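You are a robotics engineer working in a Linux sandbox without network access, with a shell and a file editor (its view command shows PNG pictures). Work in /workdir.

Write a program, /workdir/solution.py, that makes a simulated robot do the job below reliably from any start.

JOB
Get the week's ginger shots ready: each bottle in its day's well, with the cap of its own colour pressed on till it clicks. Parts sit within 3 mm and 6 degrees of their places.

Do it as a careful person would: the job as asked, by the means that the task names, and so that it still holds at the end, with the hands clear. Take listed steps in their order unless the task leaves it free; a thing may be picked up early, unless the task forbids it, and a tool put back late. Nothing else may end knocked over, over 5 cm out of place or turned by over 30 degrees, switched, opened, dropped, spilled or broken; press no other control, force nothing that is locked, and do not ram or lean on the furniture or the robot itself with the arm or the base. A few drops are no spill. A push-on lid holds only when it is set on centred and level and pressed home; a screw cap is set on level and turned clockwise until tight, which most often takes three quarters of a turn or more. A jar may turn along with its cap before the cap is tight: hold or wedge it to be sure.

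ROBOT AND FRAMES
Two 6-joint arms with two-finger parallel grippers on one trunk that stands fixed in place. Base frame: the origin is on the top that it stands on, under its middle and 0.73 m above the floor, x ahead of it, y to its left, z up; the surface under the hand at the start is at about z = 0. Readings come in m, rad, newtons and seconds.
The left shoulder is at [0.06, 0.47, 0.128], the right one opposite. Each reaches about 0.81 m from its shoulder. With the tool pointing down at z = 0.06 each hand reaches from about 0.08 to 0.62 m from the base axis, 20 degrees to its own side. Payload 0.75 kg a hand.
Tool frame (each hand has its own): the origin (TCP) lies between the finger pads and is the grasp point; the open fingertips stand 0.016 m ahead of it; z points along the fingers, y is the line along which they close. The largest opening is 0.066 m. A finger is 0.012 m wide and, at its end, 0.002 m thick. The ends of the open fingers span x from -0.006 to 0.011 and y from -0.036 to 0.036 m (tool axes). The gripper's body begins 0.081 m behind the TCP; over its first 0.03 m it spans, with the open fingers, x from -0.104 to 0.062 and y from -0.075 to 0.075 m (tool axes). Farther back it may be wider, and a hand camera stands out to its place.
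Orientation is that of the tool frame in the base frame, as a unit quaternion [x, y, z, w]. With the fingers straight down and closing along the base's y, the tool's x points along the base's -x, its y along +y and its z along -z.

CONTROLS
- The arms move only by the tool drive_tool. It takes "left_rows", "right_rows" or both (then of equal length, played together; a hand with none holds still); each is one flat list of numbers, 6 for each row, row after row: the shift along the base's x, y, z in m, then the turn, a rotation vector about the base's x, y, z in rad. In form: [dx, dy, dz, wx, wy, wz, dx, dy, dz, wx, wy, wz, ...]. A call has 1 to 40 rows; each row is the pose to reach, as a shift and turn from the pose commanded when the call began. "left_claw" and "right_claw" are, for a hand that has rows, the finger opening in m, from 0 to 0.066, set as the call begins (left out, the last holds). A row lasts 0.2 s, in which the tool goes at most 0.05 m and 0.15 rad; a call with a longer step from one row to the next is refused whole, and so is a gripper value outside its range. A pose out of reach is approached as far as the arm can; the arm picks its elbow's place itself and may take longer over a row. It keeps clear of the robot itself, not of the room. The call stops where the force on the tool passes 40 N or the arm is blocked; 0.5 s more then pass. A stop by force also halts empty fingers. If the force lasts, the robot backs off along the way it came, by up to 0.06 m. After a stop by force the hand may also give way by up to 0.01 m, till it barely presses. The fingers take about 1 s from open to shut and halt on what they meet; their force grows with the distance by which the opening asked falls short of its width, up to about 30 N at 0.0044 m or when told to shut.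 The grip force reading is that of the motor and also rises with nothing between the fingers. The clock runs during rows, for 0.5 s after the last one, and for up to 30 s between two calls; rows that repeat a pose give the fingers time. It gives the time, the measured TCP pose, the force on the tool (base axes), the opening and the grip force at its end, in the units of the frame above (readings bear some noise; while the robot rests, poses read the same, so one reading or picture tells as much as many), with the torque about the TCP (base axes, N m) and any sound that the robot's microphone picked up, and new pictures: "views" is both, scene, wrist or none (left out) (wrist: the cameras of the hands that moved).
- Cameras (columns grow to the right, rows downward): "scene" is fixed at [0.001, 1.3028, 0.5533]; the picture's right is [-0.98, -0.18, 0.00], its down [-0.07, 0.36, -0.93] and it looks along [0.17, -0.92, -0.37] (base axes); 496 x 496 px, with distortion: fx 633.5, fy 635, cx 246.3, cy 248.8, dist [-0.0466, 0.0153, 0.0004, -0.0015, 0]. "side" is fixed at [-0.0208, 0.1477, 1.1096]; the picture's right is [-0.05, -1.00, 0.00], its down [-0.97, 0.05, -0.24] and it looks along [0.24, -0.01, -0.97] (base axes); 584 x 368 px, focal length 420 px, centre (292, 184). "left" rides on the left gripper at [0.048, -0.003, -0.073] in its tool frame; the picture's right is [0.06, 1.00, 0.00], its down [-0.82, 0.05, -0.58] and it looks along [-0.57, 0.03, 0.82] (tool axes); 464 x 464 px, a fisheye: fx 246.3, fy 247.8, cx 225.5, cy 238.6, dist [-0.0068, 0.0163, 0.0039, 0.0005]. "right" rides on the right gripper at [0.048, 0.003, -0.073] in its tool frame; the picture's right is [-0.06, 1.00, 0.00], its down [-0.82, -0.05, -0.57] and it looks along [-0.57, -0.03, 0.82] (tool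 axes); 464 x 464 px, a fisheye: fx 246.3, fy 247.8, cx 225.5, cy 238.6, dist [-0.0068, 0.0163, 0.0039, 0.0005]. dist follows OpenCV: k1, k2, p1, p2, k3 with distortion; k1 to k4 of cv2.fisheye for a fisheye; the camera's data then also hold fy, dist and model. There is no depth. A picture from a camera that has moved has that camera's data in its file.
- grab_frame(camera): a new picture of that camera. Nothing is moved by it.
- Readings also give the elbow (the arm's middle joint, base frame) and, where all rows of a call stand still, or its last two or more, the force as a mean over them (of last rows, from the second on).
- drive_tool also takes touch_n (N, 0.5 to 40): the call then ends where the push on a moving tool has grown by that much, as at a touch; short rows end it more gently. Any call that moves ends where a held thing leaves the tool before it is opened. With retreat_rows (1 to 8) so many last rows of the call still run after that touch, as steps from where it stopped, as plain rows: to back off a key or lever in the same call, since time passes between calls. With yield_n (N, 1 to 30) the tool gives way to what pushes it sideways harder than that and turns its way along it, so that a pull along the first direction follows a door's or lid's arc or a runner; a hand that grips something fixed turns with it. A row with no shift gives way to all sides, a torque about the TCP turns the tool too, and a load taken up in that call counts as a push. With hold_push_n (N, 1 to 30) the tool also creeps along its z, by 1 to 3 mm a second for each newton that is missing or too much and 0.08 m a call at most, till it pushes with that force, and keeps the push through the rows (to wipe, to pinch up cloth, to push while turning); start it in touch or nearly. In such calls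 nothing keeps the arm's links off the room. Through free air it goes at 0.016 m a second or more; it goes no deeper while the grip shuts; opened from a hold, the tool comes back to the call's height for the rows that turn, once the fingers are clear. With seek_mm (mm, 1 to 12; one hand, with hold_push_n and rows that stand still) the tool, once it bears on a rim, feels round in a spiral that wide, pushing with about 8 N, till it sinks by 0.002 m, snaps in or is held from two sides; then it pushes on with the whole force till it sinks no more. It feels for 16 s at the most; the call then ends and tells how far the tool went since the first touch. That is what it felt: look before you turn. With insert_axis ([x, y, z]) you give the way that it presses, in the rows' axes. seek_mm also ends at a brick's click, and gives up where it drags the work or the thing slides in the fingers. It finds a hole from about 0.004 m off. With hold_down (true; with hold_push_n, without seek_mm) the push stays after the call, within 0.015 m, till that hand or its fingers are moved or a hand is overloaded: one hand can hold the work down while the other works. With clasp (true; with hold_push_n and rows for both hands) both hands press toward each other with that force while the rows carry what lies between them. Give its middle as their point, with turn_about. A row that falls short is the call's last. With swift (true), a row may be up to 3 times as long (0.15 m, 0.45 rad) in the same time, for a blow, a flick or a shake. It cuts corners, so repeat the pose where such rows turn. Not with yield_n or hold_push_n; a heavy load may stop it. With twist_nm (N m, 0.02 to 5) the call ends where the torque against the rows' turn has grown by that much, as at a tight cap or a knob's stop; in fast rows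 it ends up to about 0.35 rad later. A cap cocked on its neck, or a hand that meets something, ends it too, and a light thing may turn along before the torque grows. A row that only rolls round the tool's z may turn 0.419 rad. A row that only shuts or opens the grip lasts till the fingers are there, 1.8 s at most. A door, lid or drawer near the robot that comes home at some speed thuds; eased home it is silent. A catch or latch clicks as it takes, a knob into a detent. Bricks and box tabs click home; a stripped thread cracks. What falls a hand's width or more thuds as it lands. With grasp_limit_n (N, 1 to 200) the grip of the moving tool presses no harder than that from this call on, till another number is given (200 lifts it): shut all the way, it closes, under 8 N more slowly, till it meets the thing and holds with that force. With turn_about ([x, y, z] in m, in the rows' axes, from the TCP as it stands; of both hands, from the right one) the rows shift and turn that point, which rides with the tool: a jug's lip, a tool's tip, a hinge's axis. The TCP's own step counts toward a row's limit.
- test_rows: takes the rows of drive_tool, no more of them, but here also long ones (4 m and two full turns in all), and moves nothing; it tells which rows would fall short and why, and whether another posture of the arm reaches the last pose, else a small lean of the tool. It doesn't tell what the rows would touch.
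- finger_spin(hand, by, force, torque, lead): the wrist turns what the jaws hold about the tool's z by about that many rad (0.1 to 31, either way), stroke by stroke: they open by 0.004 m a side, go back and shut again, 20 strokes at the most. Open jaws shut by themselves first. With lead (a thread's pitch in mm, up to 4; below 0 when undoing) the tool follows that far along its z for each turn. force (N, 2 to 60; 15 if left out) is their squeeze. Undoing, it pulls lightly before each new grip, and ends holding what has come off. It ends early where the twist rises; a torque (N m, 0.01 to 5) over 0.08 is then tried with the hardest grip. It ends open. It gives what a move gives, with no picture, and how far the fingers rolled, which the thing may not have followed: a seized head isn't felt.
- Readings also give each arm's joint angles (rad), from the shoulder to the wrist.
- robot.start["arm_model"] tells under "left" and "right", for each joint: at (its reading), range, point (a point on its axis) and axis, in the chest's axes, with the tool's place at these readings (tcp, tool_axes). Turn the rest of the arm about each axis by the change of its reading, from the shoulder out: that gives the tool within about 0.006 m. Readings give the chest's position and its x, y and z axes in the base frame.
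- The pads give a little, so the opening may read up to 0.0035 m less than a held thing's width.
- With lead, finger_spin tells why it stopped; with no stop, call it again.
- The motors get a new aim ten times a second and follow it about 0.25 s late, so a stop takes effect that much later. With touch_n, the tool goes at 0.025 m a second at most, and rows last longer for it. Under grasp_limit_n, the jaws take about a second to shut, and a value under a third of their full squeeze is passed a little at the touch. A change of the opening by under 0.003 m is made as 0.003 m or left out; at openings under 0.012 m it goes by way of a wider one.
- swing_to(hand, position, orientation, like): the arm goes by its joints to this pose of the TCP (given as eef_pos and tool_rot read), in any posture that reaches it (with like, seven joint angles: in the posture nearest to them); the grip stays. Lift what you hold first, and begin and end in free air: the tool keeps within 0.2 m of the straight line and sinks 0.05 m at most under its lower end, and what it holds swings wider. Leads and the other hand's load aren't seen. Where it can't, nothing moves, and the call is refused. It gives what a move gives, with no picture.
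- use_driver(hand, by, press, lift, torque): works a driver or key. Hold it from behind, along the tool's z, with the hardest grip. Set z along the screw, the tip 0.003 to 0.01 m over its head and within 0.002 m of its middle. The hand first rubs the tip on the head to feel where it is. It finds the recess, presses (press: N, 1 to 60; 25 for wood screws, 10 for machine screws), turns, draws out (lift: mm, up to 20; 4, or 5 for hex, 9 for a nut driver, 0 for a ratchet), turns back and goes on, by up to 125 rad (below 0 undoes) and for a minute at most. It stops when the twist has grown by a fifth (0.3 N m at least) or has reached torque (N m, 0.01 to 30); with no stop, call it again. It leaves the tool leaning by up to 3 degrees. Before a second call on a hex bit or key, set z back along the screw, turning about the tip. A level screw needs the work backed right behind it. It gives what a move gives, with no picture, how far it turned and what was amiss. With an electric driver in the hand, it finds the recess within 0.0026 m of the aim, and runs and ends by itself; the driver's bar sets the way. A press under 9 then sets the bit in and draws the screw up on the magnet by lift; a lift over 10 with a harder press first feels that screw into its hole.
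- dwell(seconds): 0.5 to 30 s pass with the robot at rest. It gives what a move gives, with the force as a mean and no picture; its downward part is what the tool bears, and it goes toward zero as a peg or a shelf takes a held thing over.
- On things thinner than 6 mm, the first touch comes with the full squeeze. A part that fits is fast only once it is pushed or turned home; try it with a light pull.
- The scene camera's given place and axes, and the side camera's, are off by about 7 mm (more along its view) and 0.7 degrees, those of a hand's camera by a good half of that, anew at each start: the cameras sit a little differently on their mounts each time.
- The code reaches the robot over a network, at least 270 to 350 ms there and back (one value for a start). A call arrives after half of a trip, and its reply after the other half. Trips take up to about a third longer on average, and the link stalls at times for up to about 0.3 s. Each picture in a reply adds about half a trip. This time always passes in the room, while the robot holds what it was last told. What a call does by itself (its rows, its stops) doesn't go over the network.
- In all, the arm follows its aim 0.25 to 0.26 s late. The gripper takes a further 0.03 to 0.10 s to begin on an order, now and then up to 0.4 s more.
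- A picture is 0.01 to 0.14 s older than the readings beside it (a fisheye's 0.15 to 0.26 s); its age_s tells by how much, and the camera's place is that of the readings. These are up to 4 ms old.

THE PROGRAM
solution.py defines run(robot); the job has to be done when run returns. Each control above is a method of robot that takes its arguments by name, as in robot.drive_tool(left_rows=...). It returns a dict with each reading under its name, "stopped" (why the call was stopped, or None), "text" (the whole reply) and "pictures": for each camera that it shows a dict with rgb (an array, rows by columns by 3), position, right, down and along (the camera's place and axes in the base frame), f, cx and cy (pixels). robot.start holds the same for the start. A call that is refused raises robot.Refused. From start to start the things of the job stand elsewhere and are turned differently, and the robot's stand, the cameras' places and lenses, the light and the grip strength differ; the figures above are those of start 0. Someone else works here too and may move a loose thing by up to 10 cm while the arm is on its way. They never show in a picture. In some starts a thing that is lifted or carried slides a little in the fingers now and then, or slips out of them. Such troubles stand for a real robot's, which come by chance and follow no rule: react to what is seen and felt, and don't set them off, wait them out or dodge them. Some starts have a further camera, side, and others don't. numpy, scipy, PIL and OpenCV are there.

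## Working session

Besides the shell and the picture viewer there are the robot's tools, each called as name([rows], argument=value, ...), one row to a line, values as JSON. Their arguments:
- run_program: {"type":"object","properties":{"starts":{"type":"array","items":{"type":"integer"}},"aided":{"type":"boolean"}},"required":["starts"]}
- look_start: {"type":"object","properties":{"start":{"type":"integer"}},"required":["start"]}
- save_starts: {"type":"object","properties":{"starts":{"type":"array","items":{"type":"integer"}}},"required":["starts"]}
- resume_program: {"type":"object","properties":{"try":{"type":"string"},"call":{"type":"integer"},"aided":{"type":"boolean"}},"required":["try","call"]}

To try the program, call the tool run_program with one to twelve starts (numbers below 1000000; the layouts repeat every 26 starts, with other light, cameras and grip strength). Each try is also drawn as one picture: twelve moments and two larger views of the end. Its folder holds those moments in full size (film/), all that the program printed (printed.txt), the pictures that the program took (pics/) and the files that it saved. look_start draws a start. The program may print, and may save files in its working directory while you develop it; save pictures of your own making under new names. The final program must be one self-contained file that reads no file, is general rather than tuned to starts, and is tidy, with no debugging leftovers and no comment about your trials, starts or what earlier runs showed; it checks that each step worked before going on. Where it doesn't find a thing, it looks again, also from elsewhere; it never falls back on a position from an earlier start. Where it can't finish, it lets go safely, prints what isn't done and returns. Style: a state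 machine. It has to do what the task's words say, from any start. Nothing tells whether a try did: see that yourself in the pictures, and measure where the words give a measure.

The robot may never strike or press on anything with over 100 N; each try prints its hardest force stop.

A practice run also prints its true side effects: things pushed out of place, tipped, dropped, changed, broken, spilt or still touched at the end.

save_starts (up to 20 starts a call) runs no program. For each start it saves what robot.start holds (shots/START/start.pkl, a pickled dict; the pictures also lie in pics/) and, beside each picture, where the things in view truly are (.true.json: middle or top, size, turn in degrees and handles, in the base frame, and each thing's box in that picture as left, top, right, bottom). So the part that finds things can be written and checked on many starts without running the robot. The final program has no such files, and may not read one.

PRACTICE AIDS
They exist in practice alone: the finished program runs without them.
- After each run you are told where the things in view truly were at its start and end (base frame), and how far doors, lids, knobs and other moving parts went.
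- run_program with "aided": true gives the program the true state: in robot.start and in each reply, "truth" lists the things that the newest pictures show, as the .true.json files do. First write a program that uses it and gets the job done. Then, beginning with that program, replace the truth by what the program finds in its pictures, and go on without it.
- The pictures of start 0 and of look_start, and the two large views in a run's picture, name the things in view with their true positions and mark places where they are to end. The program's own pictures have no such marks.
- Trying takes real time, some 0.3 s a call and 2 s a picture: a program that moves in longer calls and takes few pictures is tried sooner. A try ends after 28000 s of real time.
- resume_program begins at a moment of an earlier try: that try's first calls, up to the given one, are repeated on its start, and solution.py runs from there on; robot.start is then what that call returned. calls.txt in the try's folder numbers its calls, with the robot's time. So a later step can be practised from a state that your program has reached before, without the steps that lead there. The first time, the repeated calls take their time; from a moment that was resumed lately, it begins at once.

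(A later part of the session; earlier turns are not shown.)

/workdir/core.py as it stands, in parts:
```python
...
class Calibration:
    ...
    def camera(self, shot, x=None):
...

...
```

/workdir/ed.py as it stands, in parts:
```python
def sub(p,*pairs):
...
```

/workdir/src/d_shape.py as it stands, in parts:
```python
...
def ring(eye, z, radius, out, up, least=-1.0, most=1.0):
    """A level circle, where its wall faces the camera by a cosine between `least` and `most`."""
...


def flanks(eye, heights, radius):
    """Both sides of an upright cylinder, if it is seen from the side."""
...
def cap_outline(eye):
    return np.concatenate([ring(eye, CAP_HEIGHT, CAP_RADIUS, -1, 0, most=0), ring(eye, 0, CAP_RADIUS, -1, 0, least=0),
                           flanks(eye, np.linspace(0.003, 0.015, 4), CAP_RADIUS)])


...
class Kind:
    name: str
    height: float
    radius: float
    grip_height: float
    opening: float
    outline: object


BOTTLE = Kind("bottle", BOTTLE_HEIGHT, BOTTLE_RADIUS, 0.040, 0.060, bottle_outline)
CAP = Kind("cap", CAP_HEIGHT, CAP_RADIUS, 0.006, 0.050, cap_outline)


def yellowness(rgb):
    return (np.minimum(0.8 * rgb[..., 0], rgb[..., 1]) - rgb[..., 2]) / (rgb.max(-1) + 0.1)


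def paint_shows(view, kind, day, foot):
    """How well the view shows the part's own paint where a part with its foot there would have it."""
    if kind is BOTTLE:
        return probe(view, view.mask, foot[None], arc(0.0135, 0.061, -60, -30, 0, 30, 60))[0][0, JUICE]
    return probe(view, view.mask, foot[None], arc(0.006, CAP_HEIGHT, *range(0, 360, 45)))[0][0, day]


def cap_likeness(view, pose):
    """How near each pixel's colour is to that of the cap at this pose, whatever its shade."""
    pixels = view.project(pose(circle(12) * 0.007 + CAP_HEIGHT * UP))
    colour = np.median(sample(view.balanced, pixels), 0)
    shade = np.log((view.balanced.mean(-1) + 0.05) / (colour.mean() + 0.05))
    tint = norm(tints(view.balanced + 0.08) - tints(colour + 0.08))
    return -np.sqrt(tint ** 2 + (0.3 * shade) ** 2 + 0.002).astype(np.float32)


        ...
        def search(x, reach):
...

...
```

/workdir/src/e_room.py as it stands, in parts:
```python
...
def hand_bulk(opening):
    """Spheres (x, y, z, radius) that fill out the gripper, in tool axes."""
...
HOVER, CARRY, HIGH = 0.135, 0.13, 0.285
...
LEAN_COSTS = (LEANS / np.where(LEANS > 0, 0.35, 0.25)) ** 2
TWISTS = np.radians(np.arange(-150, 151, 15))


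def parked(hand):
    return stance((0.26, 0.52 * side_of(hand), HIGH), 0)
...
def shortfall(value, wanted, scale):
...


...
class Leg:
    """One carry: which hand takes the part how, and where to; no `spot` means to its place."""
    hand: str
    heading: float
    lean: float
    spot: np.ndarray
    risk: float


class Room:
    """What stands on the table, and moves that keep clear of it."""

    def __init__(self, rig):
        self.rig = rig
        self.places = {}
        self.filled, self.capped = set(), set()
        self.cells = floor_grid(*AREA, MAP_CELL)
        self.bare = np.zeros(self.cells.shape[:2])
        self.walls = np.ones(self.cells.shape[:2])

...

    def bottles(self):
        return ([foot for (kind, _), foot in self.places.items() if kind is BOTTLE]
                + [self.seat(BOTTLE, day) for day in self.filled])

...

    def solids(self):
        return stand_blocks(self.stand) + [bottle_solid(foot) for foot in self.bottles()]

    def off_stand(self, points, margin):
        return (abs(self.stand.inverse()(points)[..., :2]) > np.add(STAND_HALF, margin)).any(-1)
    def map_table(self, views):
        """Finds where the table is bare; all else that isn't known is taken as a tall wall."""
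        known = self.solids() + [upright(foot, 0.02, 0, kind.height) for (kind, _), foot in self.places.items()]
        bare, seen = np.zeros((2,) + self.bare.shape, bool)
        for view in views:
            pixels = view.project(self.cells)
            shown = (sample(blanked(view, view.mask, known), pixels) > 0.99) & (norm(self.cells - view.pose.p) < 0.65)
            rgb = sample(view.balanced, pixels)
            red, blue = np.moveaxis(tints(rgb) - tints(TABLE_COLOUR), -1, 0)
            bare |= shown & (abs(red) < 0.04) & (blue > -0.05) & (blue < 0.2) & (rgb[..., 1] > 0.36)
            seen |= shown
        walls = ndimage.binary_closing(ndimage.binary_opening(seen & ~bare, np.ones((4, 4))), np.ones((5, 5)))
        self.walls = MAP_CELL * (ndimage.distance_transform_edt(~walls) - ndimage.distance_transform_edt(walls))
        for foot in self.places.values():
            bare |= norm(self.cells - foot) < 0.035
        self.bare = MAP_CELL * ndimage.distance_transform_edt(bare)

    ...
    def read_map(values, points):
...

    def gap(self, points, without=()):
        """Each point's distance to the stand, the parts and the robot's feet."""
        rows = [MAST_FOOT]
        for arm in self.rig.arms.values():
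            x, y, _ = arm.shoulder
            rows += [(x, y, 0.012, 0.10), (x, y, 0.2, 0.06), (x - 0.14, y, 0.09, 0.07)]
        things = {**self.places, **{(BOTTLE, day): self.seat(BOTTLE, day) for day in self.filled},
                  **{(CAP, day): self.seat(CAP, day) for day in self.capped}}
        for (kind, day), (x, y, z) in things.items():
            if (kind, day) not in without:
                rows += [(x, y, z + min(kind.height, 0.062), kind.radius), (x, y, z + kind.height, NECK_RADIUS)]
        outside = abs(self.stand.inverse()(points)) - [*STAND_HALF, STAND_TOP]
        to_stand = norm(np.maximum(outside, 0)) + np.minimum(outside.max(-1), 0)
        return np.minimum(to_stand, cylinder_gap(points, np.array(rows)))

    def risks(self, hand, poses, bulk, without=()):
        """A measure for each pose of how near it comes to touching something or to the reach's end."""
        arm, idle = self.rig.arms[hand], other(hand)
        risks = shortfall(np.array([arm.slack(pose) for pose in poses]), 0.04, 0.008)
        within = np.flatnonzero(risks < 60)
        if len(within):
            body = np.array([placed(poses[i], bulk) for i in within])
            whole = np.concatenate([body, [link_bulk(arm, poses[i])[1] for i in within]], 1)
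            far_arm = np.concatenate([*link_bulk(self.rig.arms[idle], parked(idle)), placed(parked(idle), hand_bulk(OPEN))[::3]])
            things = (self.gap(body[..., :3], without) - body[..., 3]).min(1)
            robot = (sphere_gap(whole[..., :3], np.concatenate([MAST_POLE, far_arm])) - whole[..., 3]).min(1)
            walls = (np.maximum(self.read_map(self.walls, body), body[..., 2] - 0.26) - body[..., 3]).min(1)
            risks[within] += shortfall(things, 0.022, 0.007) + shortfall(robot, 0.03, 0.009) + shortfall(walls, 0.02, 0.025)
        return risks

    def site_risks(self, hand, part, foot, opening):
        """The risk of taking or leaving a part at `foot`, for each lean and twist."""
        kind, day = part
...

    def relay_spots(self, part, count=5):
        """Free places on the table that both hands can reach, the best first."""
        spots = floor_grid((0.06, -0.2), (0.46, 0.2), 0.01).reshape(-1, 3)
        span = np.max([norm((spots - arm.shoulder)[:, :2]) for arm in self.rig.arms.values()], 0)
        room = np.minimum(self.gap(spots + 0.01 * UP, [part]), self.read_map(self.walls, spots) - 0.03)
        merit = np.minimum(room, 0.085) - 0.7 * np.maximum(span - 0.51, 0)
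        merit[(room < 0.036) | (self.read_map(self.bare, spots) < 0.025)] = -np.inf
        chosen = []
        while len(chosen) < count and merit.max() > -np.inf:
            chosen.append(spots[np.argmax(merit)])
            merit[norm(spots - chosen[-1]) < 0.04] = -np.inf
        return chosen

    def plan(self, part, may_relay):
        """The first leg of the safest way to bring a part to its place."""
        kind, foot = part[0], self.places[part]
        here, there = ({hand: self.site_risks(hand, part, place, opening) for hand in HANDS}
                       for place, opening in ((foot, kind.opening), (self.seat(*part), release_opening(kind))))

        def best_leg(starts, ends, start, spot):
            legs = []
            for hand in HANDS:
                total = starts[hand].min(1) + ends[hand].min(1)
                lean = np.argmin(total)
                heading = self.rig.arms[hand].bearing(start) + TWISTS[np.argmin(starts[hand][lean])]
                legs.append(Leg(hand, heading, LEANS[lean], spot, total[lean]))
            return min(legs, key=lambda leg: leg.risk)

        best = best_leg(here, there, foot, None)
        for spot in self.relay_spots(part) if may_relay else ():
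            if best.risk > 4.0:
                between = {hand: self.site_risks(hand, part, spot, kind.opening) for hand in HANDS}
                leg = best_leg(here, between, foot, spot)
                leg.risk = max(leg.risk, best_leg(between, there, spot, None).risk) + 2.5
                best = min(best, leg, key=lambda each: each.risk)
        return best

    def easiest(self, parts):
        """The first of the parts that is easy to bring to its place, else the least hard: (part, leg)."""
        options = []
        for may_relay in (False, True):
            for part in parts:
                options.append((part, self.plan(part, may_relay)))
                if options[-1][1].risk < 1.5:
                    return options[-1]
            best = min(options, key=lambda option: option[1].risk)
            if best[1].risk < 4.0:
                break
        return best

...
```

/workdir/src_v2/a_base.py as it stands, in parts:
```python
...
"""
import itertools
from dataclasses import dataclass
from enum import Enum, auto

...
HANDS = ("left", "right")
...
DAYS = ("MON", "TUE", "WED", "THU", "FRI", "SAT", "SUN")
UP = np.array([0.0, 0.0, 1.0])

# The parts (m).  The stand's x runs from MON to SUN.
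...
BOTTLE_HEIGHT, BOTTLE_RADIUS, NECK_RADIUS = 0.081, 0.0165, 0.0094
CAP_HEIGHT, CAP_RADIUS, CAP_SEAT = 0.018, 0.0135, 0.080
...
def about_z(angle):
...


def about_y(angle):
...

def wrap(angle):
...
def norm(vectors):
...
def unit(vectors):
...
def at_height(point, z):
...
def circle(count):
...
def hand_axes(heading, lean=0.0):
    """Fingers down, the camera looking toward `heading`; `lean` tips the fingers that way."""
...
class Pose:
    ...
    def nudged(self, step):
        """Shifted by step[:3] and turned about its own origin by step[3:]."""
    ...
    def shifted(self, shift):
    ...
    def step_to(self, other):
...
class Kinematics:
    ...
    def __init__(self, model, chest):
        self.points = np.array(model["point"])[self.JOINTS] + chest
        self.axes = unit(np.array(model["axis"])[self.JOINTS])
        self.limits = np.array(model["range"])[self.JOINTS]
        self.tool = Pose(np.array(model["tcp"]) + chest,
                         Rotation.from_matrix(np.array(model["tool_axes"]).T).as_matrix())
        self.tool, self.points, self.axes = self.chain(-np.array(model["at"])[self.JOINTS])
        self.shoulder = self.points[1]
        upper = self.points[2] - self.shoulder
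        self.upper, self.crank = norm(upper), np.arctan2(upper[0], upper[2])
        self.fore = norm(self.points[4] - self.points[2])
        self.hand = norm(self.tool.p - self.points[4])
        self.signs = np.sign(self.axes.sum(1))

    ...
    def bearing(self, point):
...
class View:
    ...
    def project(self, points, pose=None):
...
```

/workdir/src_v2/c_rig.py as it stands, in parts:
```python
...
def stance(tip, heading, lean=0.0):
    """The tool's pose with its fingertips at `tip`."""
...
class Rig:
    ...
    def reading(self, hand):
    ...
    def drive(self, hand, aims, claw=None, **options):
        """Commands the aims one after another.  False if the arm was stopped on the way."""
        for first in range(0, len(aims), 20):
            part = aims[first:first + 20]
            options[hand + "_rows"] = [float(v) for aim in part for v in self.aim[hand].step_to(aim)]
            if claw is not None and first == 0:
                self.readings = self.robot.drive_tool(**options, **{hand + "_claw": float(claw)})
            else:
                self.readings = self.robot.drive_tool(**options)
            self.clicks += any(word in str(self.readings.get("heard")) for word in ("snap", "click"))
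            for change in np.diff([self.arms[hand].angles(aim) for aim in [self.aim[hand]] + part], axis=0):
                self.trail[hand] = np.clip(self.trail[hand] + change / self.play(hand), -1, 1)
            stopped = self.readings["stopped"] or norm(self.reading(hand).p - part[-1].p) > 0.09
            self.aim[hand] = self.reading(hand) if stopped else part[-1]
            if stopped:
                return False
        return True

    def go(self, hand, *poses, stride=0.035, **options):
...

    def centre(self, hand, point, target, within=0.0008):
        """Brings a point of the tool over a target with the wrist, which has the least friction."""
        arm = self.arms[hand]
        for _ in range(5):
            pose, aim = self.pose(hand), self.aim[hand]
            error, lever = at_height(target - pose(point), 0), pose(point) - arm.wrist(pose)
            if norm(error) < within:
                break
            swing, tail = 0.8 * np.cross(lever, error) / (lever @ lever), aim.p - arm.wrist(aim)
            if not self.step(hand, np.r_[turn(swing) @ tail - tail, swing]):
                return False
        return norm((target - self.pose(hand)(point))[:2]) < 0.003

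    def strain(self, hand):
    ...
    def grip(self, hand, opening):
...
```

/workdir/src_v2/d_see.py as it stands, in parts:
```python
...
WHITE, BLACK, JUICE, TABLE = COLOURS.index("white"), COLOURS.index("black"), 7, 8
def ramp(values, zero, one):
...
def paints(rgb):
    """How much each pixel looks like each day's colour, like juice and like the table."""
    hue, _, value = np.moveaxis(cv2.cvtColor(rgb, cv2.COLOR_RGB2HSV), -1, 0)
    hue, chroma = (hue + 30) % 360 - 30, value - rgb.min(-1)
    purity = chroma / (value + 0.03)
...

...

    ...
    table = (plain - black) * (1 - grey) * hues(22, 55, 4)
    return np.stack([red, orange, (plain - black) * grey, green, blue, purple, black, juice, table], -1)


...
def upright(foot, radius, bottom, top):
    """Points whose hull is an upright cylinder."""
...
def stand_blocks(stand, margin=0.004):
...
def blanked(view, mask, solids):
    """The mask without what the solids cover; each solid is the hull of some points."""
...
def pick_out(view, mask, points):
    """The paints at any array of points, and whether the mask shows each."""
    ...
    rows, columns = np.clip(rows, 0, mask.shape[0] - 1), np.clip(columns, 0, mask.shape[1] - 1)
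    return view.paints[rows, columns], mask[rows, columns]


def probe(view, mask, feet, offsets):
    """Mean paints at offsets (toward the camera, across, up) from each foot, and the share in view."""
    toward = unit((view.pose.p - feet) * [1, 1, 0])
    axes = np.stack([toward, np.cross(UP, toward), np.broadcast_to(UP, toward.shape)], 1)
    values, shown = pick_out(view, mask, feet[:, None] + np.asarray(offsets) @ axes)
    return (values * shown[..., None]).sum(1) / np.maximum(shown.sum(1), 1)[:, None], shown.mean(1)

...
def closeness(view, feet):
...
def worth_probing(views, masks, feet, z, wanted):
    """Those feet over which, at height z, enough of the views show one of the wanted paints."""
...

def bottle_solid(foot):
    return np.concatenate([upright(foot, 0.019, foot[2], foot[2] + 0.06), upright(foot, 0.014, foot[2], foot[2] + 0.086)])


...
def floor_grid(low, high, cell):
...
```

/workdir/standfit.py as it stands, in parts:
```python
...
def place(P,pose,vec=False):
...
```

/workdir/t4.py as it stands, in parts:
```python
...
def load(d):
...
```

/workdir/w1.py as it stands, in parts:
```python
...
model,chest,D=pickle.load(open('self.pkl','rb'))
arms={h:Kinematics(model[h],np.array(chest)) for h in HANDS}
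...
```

```bash
cd /workdir && cp -r src src_v3 && cat > /tmp/p5.py <<'EOF'
from ed import sub
sub('src/a_base.py',
'import itertools\n','import functools\nimport itertools\n',
'''UP = np.array([0.0, 0.0, 1.0])
''','''UP, QUARTER = np.array([0.0, 0.0, 1.0]), np.pi / 2
''',
'''        self.limits = np.array(model["range"])[self.JOINTS]
''','''        self.limits = np.array(model["range"])[self.JOINTS]
        self.limits[4, 0] = 0.05  # a straight wrist is singular
''')
sub('src/c_rig.py',
'''        """Commands the aims one after another.  False if the arm was stopped on the way."""
        for first in range(0, len(aims), 20):
            part = aims[first:first + 20]
            options[hand + "_rows"] = [float(v) for aim in part for v in self.aim[hand].step_to(aim)]
            if claw is not None and first == 0:
                self.readings = self.robot.drive_tool(**options, **{hand + "_claw": float(claw)})
            else:
                self.readings = self.robot.drive_tool(**options)
''','''        """Commands the aims one after another.  False if the arm was stopped or fell short on the way."""
        if claw is not None:
            options[hand + "_claw"] = float(claw)
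        for first in range(0, len(aims), 20):
            part, strain = aims[first:first + 20], self.strain(hand)
            rows = [float(v) for aim in part for v in self.aim[hand].step_to(aim)]
            short = self.falls_short(hand, rows)
            self.readings = self.robot.drive_tool(**{hand + "_rows": rows}, **options)
            options.pop(hand + "_claw", None)
''',
'''            stopped = self.readings["stopped"] or norm(self.reading(hand).p - part[-1].p) > 0.09
            self.aim[hand] = self.reading(hand) if stopped else part[-1]
            if stopped:
                return False
        return True
''','''            if self.readings["stopped"] or norm(self.reading(hand).p - part[-1].p) > 0.09:
                self.aim[hand] = self.reading(hand)
                return False
            if short:
                self.aim[hand] = self.reading(hand).nudged(strain)
                return False
            self.aim[hand] = part[-1]
        return True

    def falls_short(self, hand, rows):
        """Whether the arm can't take up the last of the rows; its command then stays where the arm gets to."""
        if np.abs(rows).max() < 1e-6:
            return False
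        verdict = re.search(r"fall short: row ([\\d, ]+)", self.robot.test_rows(**{hand + "_rows": rows})["text"])
        return bool(verdict) and len(rows) // 6 in map(int, verdict[1].replace(",", " ").split())
''',
'''    def centre(self, hand, point, target, within=0.0008):
''','''    def centre(self, hand, point, target, within):
''',
'''        return norm((target - self.pose(hand)(point))[:2]) < 0.003
''','''        return norm((target - self.pose(hand)(point))[:2]) < within + 0.0022
''')
sub('src/a_base.py','import itertools\n','import itertools\nimport re\n')
sub('src/d_see.py',
'''juice, table], -1)
''','''juice, table], -1).astype(np.float16)
''',
'''    return view.paints[rows, columns], mask[rows, columns]


def probe(view, mask, feet, offsets):
    """Mean paints at offsets (toward the camera, across, up) from each foot, and the share in view."""
    toward = unit((view.pose.p - feet) * [1, 1, 0])
    axes = np.stack([toward, np.cross(UP, toward), np.broadcast_to(UP, toward.shape)], 1)
    values, shown = pick_out(view, mask, feet[:, None] + np.asarray(offsets) @ axes)
''','''    return view.paints[rows, columns].astype(np.float32), mask[rows, columns]


def probe(view, mask, feet, offsets, ahead=None):
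    """Mean paints at offsets (ahead, across, up) from each foot, and the share in view.

    Unless it is given, ahead is toward the camera.
    """
    ahead = unit((view.pose.p - feet) * [1, 1, 0]) if ahead is None else np.broadcast_to(ahead, feet.shape)
    axes = np.stack([ahead, np.cross(UP, ahead), np.broadcast_to(UP, ahead.shape)], 1)
    values, shown = pick_out(view, mask, feet[:, None] + np.asarray(offsets) @ axes)
''',
'''def bottle_solid(foot):''','''def back(radius, *lengths):
    """Offsets on a lying bottle's back, from under its middle; the lengths count from its foot."""
    return [(length - BOTTLE_HEIGHT / 2, radius * np.sin(angle), BOTTLE_RADIUS + radius * np.cos(angle))
            for length in lengths for angle in (-0.6, 0, 0.6)]


def lying_evidence(view, mask, places, ahead):
    """How much each place looks like that of a bottle lying with its mouth ahead, and how well it is seen."""
    foot, foot_shown = probe(view, mask, places, back(BOTTLE_RADIUS, 0.004, 0.011), ahead)
    shoulder, shoulder_shown = probe(view, mask, places, back(0.015, 0.057, 0.06), ahead)
    label, _ = probe(view, mask, places, back(BOTTLE_RADIUS, 0.019, 0.034, 0.05), ahead)
    neck, _ = probe(view, mask, places, back(NECK_RADIUS, 0.07, 0.076), ahead)
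    around, _ = probe(view, mask, places, [(x, y, BOTTLE_RADIUS) for x in (-0.033, 0.017) for y in (-0.025, 0.025)], ahead)
    score = np.sqrt(foot[:, JUICE] * shoulder[:, JUICE]) - (label + around)[:, JUICE] - 0.3 * neck[:, [JUICE, TABLE]].sum(1)
    return score, closeness(view, places) * ramp(np.minimum(foot_shown, shoulder_shown), 0.5, 1)


def find_lying_bottles(views, feet, solids):
    """Lying bottles: (their place, with their mouth's heading in place of z; their label's likeness to each colour)."""
    masks = [blanked(view, view.mask, solids) for view in views]
    bands = worth_probing(views, masks, feet, 0.028, [JUICE])
    headings = np.repeat(np.radians(np.arange(0, 360, 10)), len(bands))
    ahead = np.c_[np.cos(headings), np.sin(headings), 0 * headings]
    places = np.tile(bands, (36, 1)) + 0.033 * ahead
    total, weight, found = np.zeros(len(places)), np.full(len(places), 0.15), []
    for view, mask in zip(views, masks):
        score, seen = lying_evidence(view, mask, places, ahead)
        total, weight = total + score * seen, weight + seen
    scores = total / weight
    while len(places) and scores.max() > 0.3:
        best = [np.argmax(scores)]
        labels = [probe(view, mask, places[best], back(BOTTLE_RADIUS, 0.02, 0.027, 0.034, 0.041, 0.048), ahead[best])
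                  for view, mask in zip(views, masks)]
        seen = np.array([shown[0] * closeness(view, places[best])[0] for view, (_, shown) in zip(views, labels)])
        look = seen @ [label[0] for label, _ in labels] / seen.sum()
        look[WHITE] += 0.5 * look[TABLE]
        found.append((at_height(places[best[0]], headings[best[0]]), look[:7]))
        scores = np.where(norm(places - places[best]) < 0.035, 0, scores)
    return found


def bottle_solid(foot):''')
sub('src/d_shape.py',
'''    return np.concatenate([ring(eye, CAP_HEIGHT, CAP_RADIUS, -1, 0, most=0), ring(eye, 0, CAP_RADIUS, -1, 0, least=0),
                           flanks(eye, np.linspace(0.003, 0.015, 4), CAP_RADIUS)])
''','''    """The cap's silhouette: the far half of an end that is in view, the near half of one that isn't."""
    rims = [ring(eye, z, CAP_RADIUS, -1, 0, most=0) if (eye[2] - z) * out > 0 else ring(eye, z, CAP_RADIUS, -1, -out, least=0)
            for z, out in ((CAP_HEIGHT, 1), (0, -1))]
    return np.concatenate(rims + [flanks(eye, np.linspace(0.003, 0.015, 4), CAP_RADIUS)])
''',
'''    name: str
    height: float
    radius: float
    grip_height: float
    opening: float
    outline: object


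BOTTLE = Kind("bottle", BOTTLE_HEIGHT, BOTTLE_RADIUS, 0.040, 0.060, bottle_outline)
CAP = Kind("cap", CAP_HEIGHT, CAP_RADIUS, 0.006, 0.050, cap_outline)
''','''    name: str
    height: float
    radius: float
    grip_height: float  # of the fingertips on an upright part
    grip_depth: float   # how far they reach past the middle of a fallen one
    opening: float
    outline: object

    def top(self, tilt):
        return 2 * self.radius if tilt % 2 else self.height

    def resting(self, tilt):
        """The part's pose over the spot that it rests on, tipped about y by `tilt` quarter turns."""
        R = about_y(tilt * QUARTER)
        return Pose(self.top(tilt) / 2 * UP - R[:, 2] * self.height / 2, R)

    def solid(self, pose):
        return pose(upright(np.zeros(3), self.radius + 0.003, 0, self.height))


BOTTLE = Kind("bottle", BOTTLE_HEIGHT, BOTTLE_RADIUS, 0.040, 0.009, 0.060, bottle_outline)
CAP = Kind("cap", CAP_HEIGHT, CAP_RADIUS, 0.006, 0.003, 0.050, cap_outline)
''',
'''    pixels = view.project(pose(circle(12) * 0.007 + CAP_HEIGHT * UP))
''','''    pixels = view.project(pose(CAP_HEIGHT / 2 * UP) + CAP_HEIGHT / 2 * UP + circle(12) * 0.007)
''')
sub('src/e_room.py',
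'''TWISTS = np.radians(np.arange(-150, 151, 15))
''','''TWISTS = np.radians(np.arange(-150, 151, 15))
# Ways to carry a fallen part: the hand's lean as it grips, and the quarter turns that it then tips the part by.
TIPPINGS = [(np.radians(lean), tip) for lean, tip in ((52, 1), (-38, -1), (0, 0), (20, 0), (-20, 0))]
''',
'''    """One carry: which hand takes the part how, and where to; no `spot` means to its place."""
    hand: str
    heading: float
    lean: float
    spot: np.ndarray
    risk: float
''','''    """One carry: which hand takes the part how, and where to; no `spot` means to its place.

    A fallen part rests at `tilt` as seen along the heading, and is left at `end_tilt` and `end_heading`.
    """
    hand: str
    heading: float
    lean: float
    spot: np.ndarray
    risk: float
    tilt: int = 0
    end_tilt: int = 0
    end_heading: float = None


def fallen_grip(kind, place, heading, lean, tilt):
    return stance(place + kind.top(tilt) / 2 * UP + kind.grip_depth * hand_axes(heading, lean)[:, 2], heading, lean)
''',
'''        self.places = {}
''','''        self.places = {}    # where the parts on the table are
        self.fallen = {}    # (heading, tilt) of those that aren't upright
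        self.failures = []  # (hand, pose) where a step didn't work
''',
'''    def bottles(self):
        return ([foot for (kind, _), foot in self.places.items() if kind is BOTTLE]
''','''    def put(self, part, place, heading=0.0, tilt=0):
        self.forget(part)
        self.places[part] = place
        if tilt:
            self.fallen[part] = (heading + np.pi, 1) if tilt == 3 else (heading, tilt)

    def forget(self, part):
        self.places.pop(part, None)
        self.fallen.pop(part, None)

    def pose_of(self, part):
        heading, tilt = self.fallen.get(part, (0.0, 0))
        return Pose(self.places[part], about_z(heading)) @ part[0].resting(tilt)

    def bottles(self):
        """The feet of the upright bottles."""
        return ([foot for part, foot in self.places.items() if part[0] is BOTTLE and part not in self.fallen]
''',
'''    def solids(self):
        return stand_blocks(self.stand) + [bottle_solid(foot) for foot in self.bottles()]

''','',
'''        known = self.solids() + [upright(foot, 0.02, 0, kind.height) for (kind, _), foot in self.places.items()]
''','''        known = stand_blocks(self.stand) + [bottle_solid(foot) for foot in self.bottles()]
        known += [part[0].solid(self.pose_of(part)) for part in self.places]
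''',
'''(x, y, 0.012, 0.10), (x, y, 0.2, 0.06)''','''(x, y, 0.077, 0.111), (x, y, 0.2, 0.06)''',
'''        for (kind, day), (x, y, z) in things.items():
            if (kind, day) not in without:
                rows += [(x, y, z + min(kind.height, 0.062), kind.radius), (x, y, z + kind.height, NECK_RADIUS)]
''','''        for part in set(things) - set(without):
            kind, (x, y, z) = part[0], things[part]
            if part in self.fallen:
                axis = self.pose_of(part)(np.outer(np.linspace(0.009, kind.height - 0.009, 5), UP))
                rows += [(*point[:2], 2 * kind.radius, kind.radius) for point in axis]
            else:
                rows += [(x, y, z + min(kind.height, 0.062), kind.radius), (x, y, z + kind.height, NECK_RADIUS)]
''',
'''shortfall(walls, 0.02, 0.025)
        return risks
''','''shortfall(walls, 0.02, 0.025)
        for failed in (pose for each, pose in self.failures if each == hand):
            risks += [norm(pose.p - failed.p) < 0.025 and np.trace(pose.R.T @ failed.R) > 2.7 for pose in poses]
        return risks
''',
'''    def relay_spots(self, part, count=5):
        """Free places on the table that both hands can reach, the best first."""
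        spots = floor_grid((0.06, -0.2), (0.46, 0.2), 0.01).reshape(-1, 3)
        span = np.max([norm((spots - arm.shoulder)[:, :2]) for arm in self.rig.arms.values()], 0)
        room = np.minimum(self.gap(spots + 0.01 * UP, [part]), self.read_map(self.walls, spots) - 0.03)
        merit = np.minimum(room, 0.085) - 0.7 * np.maximum(span - 0.51, 0)
''','''    def free_spots(self, part, hands, count, reach=0.51, elbow_room=0.085):
        """Free places on the table that all of these hands can reach, the best first."""
        spots = floor_grid((0.06, -0.55), (0.46, 0.55), 0.01).reshape(-1, 3)
        span = np.max([norm((spots - self.rig.arms[hand].shoulder)[:, :2]) for hand in hands], 0)
        room = np.minimum(self.gap(spots + 0.01 * UP, [part]), self.read_map(self.walls, spots) - 0.03)
        merit = np.minimum(room, elbow_room) - 0.7 * np.maximum(span - reach, 0)
''',
'''        kind, foot = part[0], self.places[part]
''','''        if part in self.fallen:
            return self.plan_righting(part)
        kind, foot = part[0], self.places[part]
''',
'''self.relay_spots(part) if''','''self.free_spots(part, HANDS, 5) if''',
'''    def easiest(self, parts):''','''    def plan_righting(self, part):
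        """The first leg of the safest way to stand a fallen part up."""
        kind, (heading, tilt) = part[0], self.fallen[part]
        spots = [self.places[part]] + self.free_spots(part, HANDS, 2)
        spots += [spot for hand in HANDS for spot in self.free_spots(part, [hand], 3, 0.42, 0.13)]
        headings = heading + np.radians(np.arange(0, 360, 15))
        starts = [(0, 1), (12, 3)] if tilt == 1 else [(index, 2) for index in range(24)]

        @functools.cache
        def risks(hand, spot, lean, lying):
            grips = [fallen_grip(kind, spots[spot], each, lean, lying) for each in headings]
            poses = [grip.shifted(z * UP) for grip in grips for z in (0, 0.03, CARRY)]
            twists = wrap(headings - self.rig.arms[hand].bearing(spots[spot]))
            return self.risks(hand, poses, hand_bulk(kind.opening), [part]).reshape(-1, 3).max(1) + 0.05 * twists ** 2

        def next_risks(spot, tilt):
            """What it takes to right the part from lying there, for each heading."""
            back, ahead = (np.min([risks(hand, spot, lean, 1) for hand in HANDS], 0) for lean, _ in TIPPINGS[:2])
            return 2.5 + np.roll(np.minimum(ahead, np.roll(back, 12)), 12 * (tilt == 3))

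        legs = []
        for hand, (lean, tip), spot, (index, tilt) in itertools.product(HANDS, TIPPINGS, range(len(spots)), starts):
            end_tilt = (tilt + tip) % 4
            if end_tilt != 2:
                ends = risks(hand, spot, lean - tip * QUARTER, end_tilt % 2) + (next_risks(spot, end_tilt) if end_tilt else 0)
                risk = risks(hand, 0, lean, tilt % 2)[index] + ends.min() + 0.1 * abs(lean)
                legs.append(Leg(hand, headings[index], lean, spots[spot], risk, tilt, end_tilt, headings[np.argmin(ends)]))
        return min(legs, key=lambda leg: leg.risk)

    def easiest(self, parts):''')
EOF
PYTHONPATH=. python /tmp/p5.py; python - <<'EOF'
import pickle,re
D=pickle.load(open('/workdir/self.pkl','rb')) if False else None
EOF
python -c "
from w1 import *
import collections
print(collections.Counter(re.sub(r'\d+','N',r[r.find('fall short'):r.find('(')]).replace('N, ','') for *_,r in D).most_common(5)); print([r for *_,r in D if 'stretched' in r][0]); print(max((r[:r.find('(')] for *_,r in D),key=len))"
```

```text
[('', 579), ('fall short: row N ', 521)]
right hand would fall short: row 14, 36, 37 (row 14: the arm is stretched; short by 0.005 m and 0.017 rad; no clear posture reaches the last pose from here; it does with the tool turned by [-0.175, 0.192, 0.017] rad about the base axes)
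left hand would fall short: row 7, 8, 9, 10, 11, 12, 13, 14, 15, 16, 17, 18, 19, 20, 21, 22, 23, 24, 25, 26, 27, 28, 29, 30, 31, 32, 33, 34, 35, 36, 37 
```

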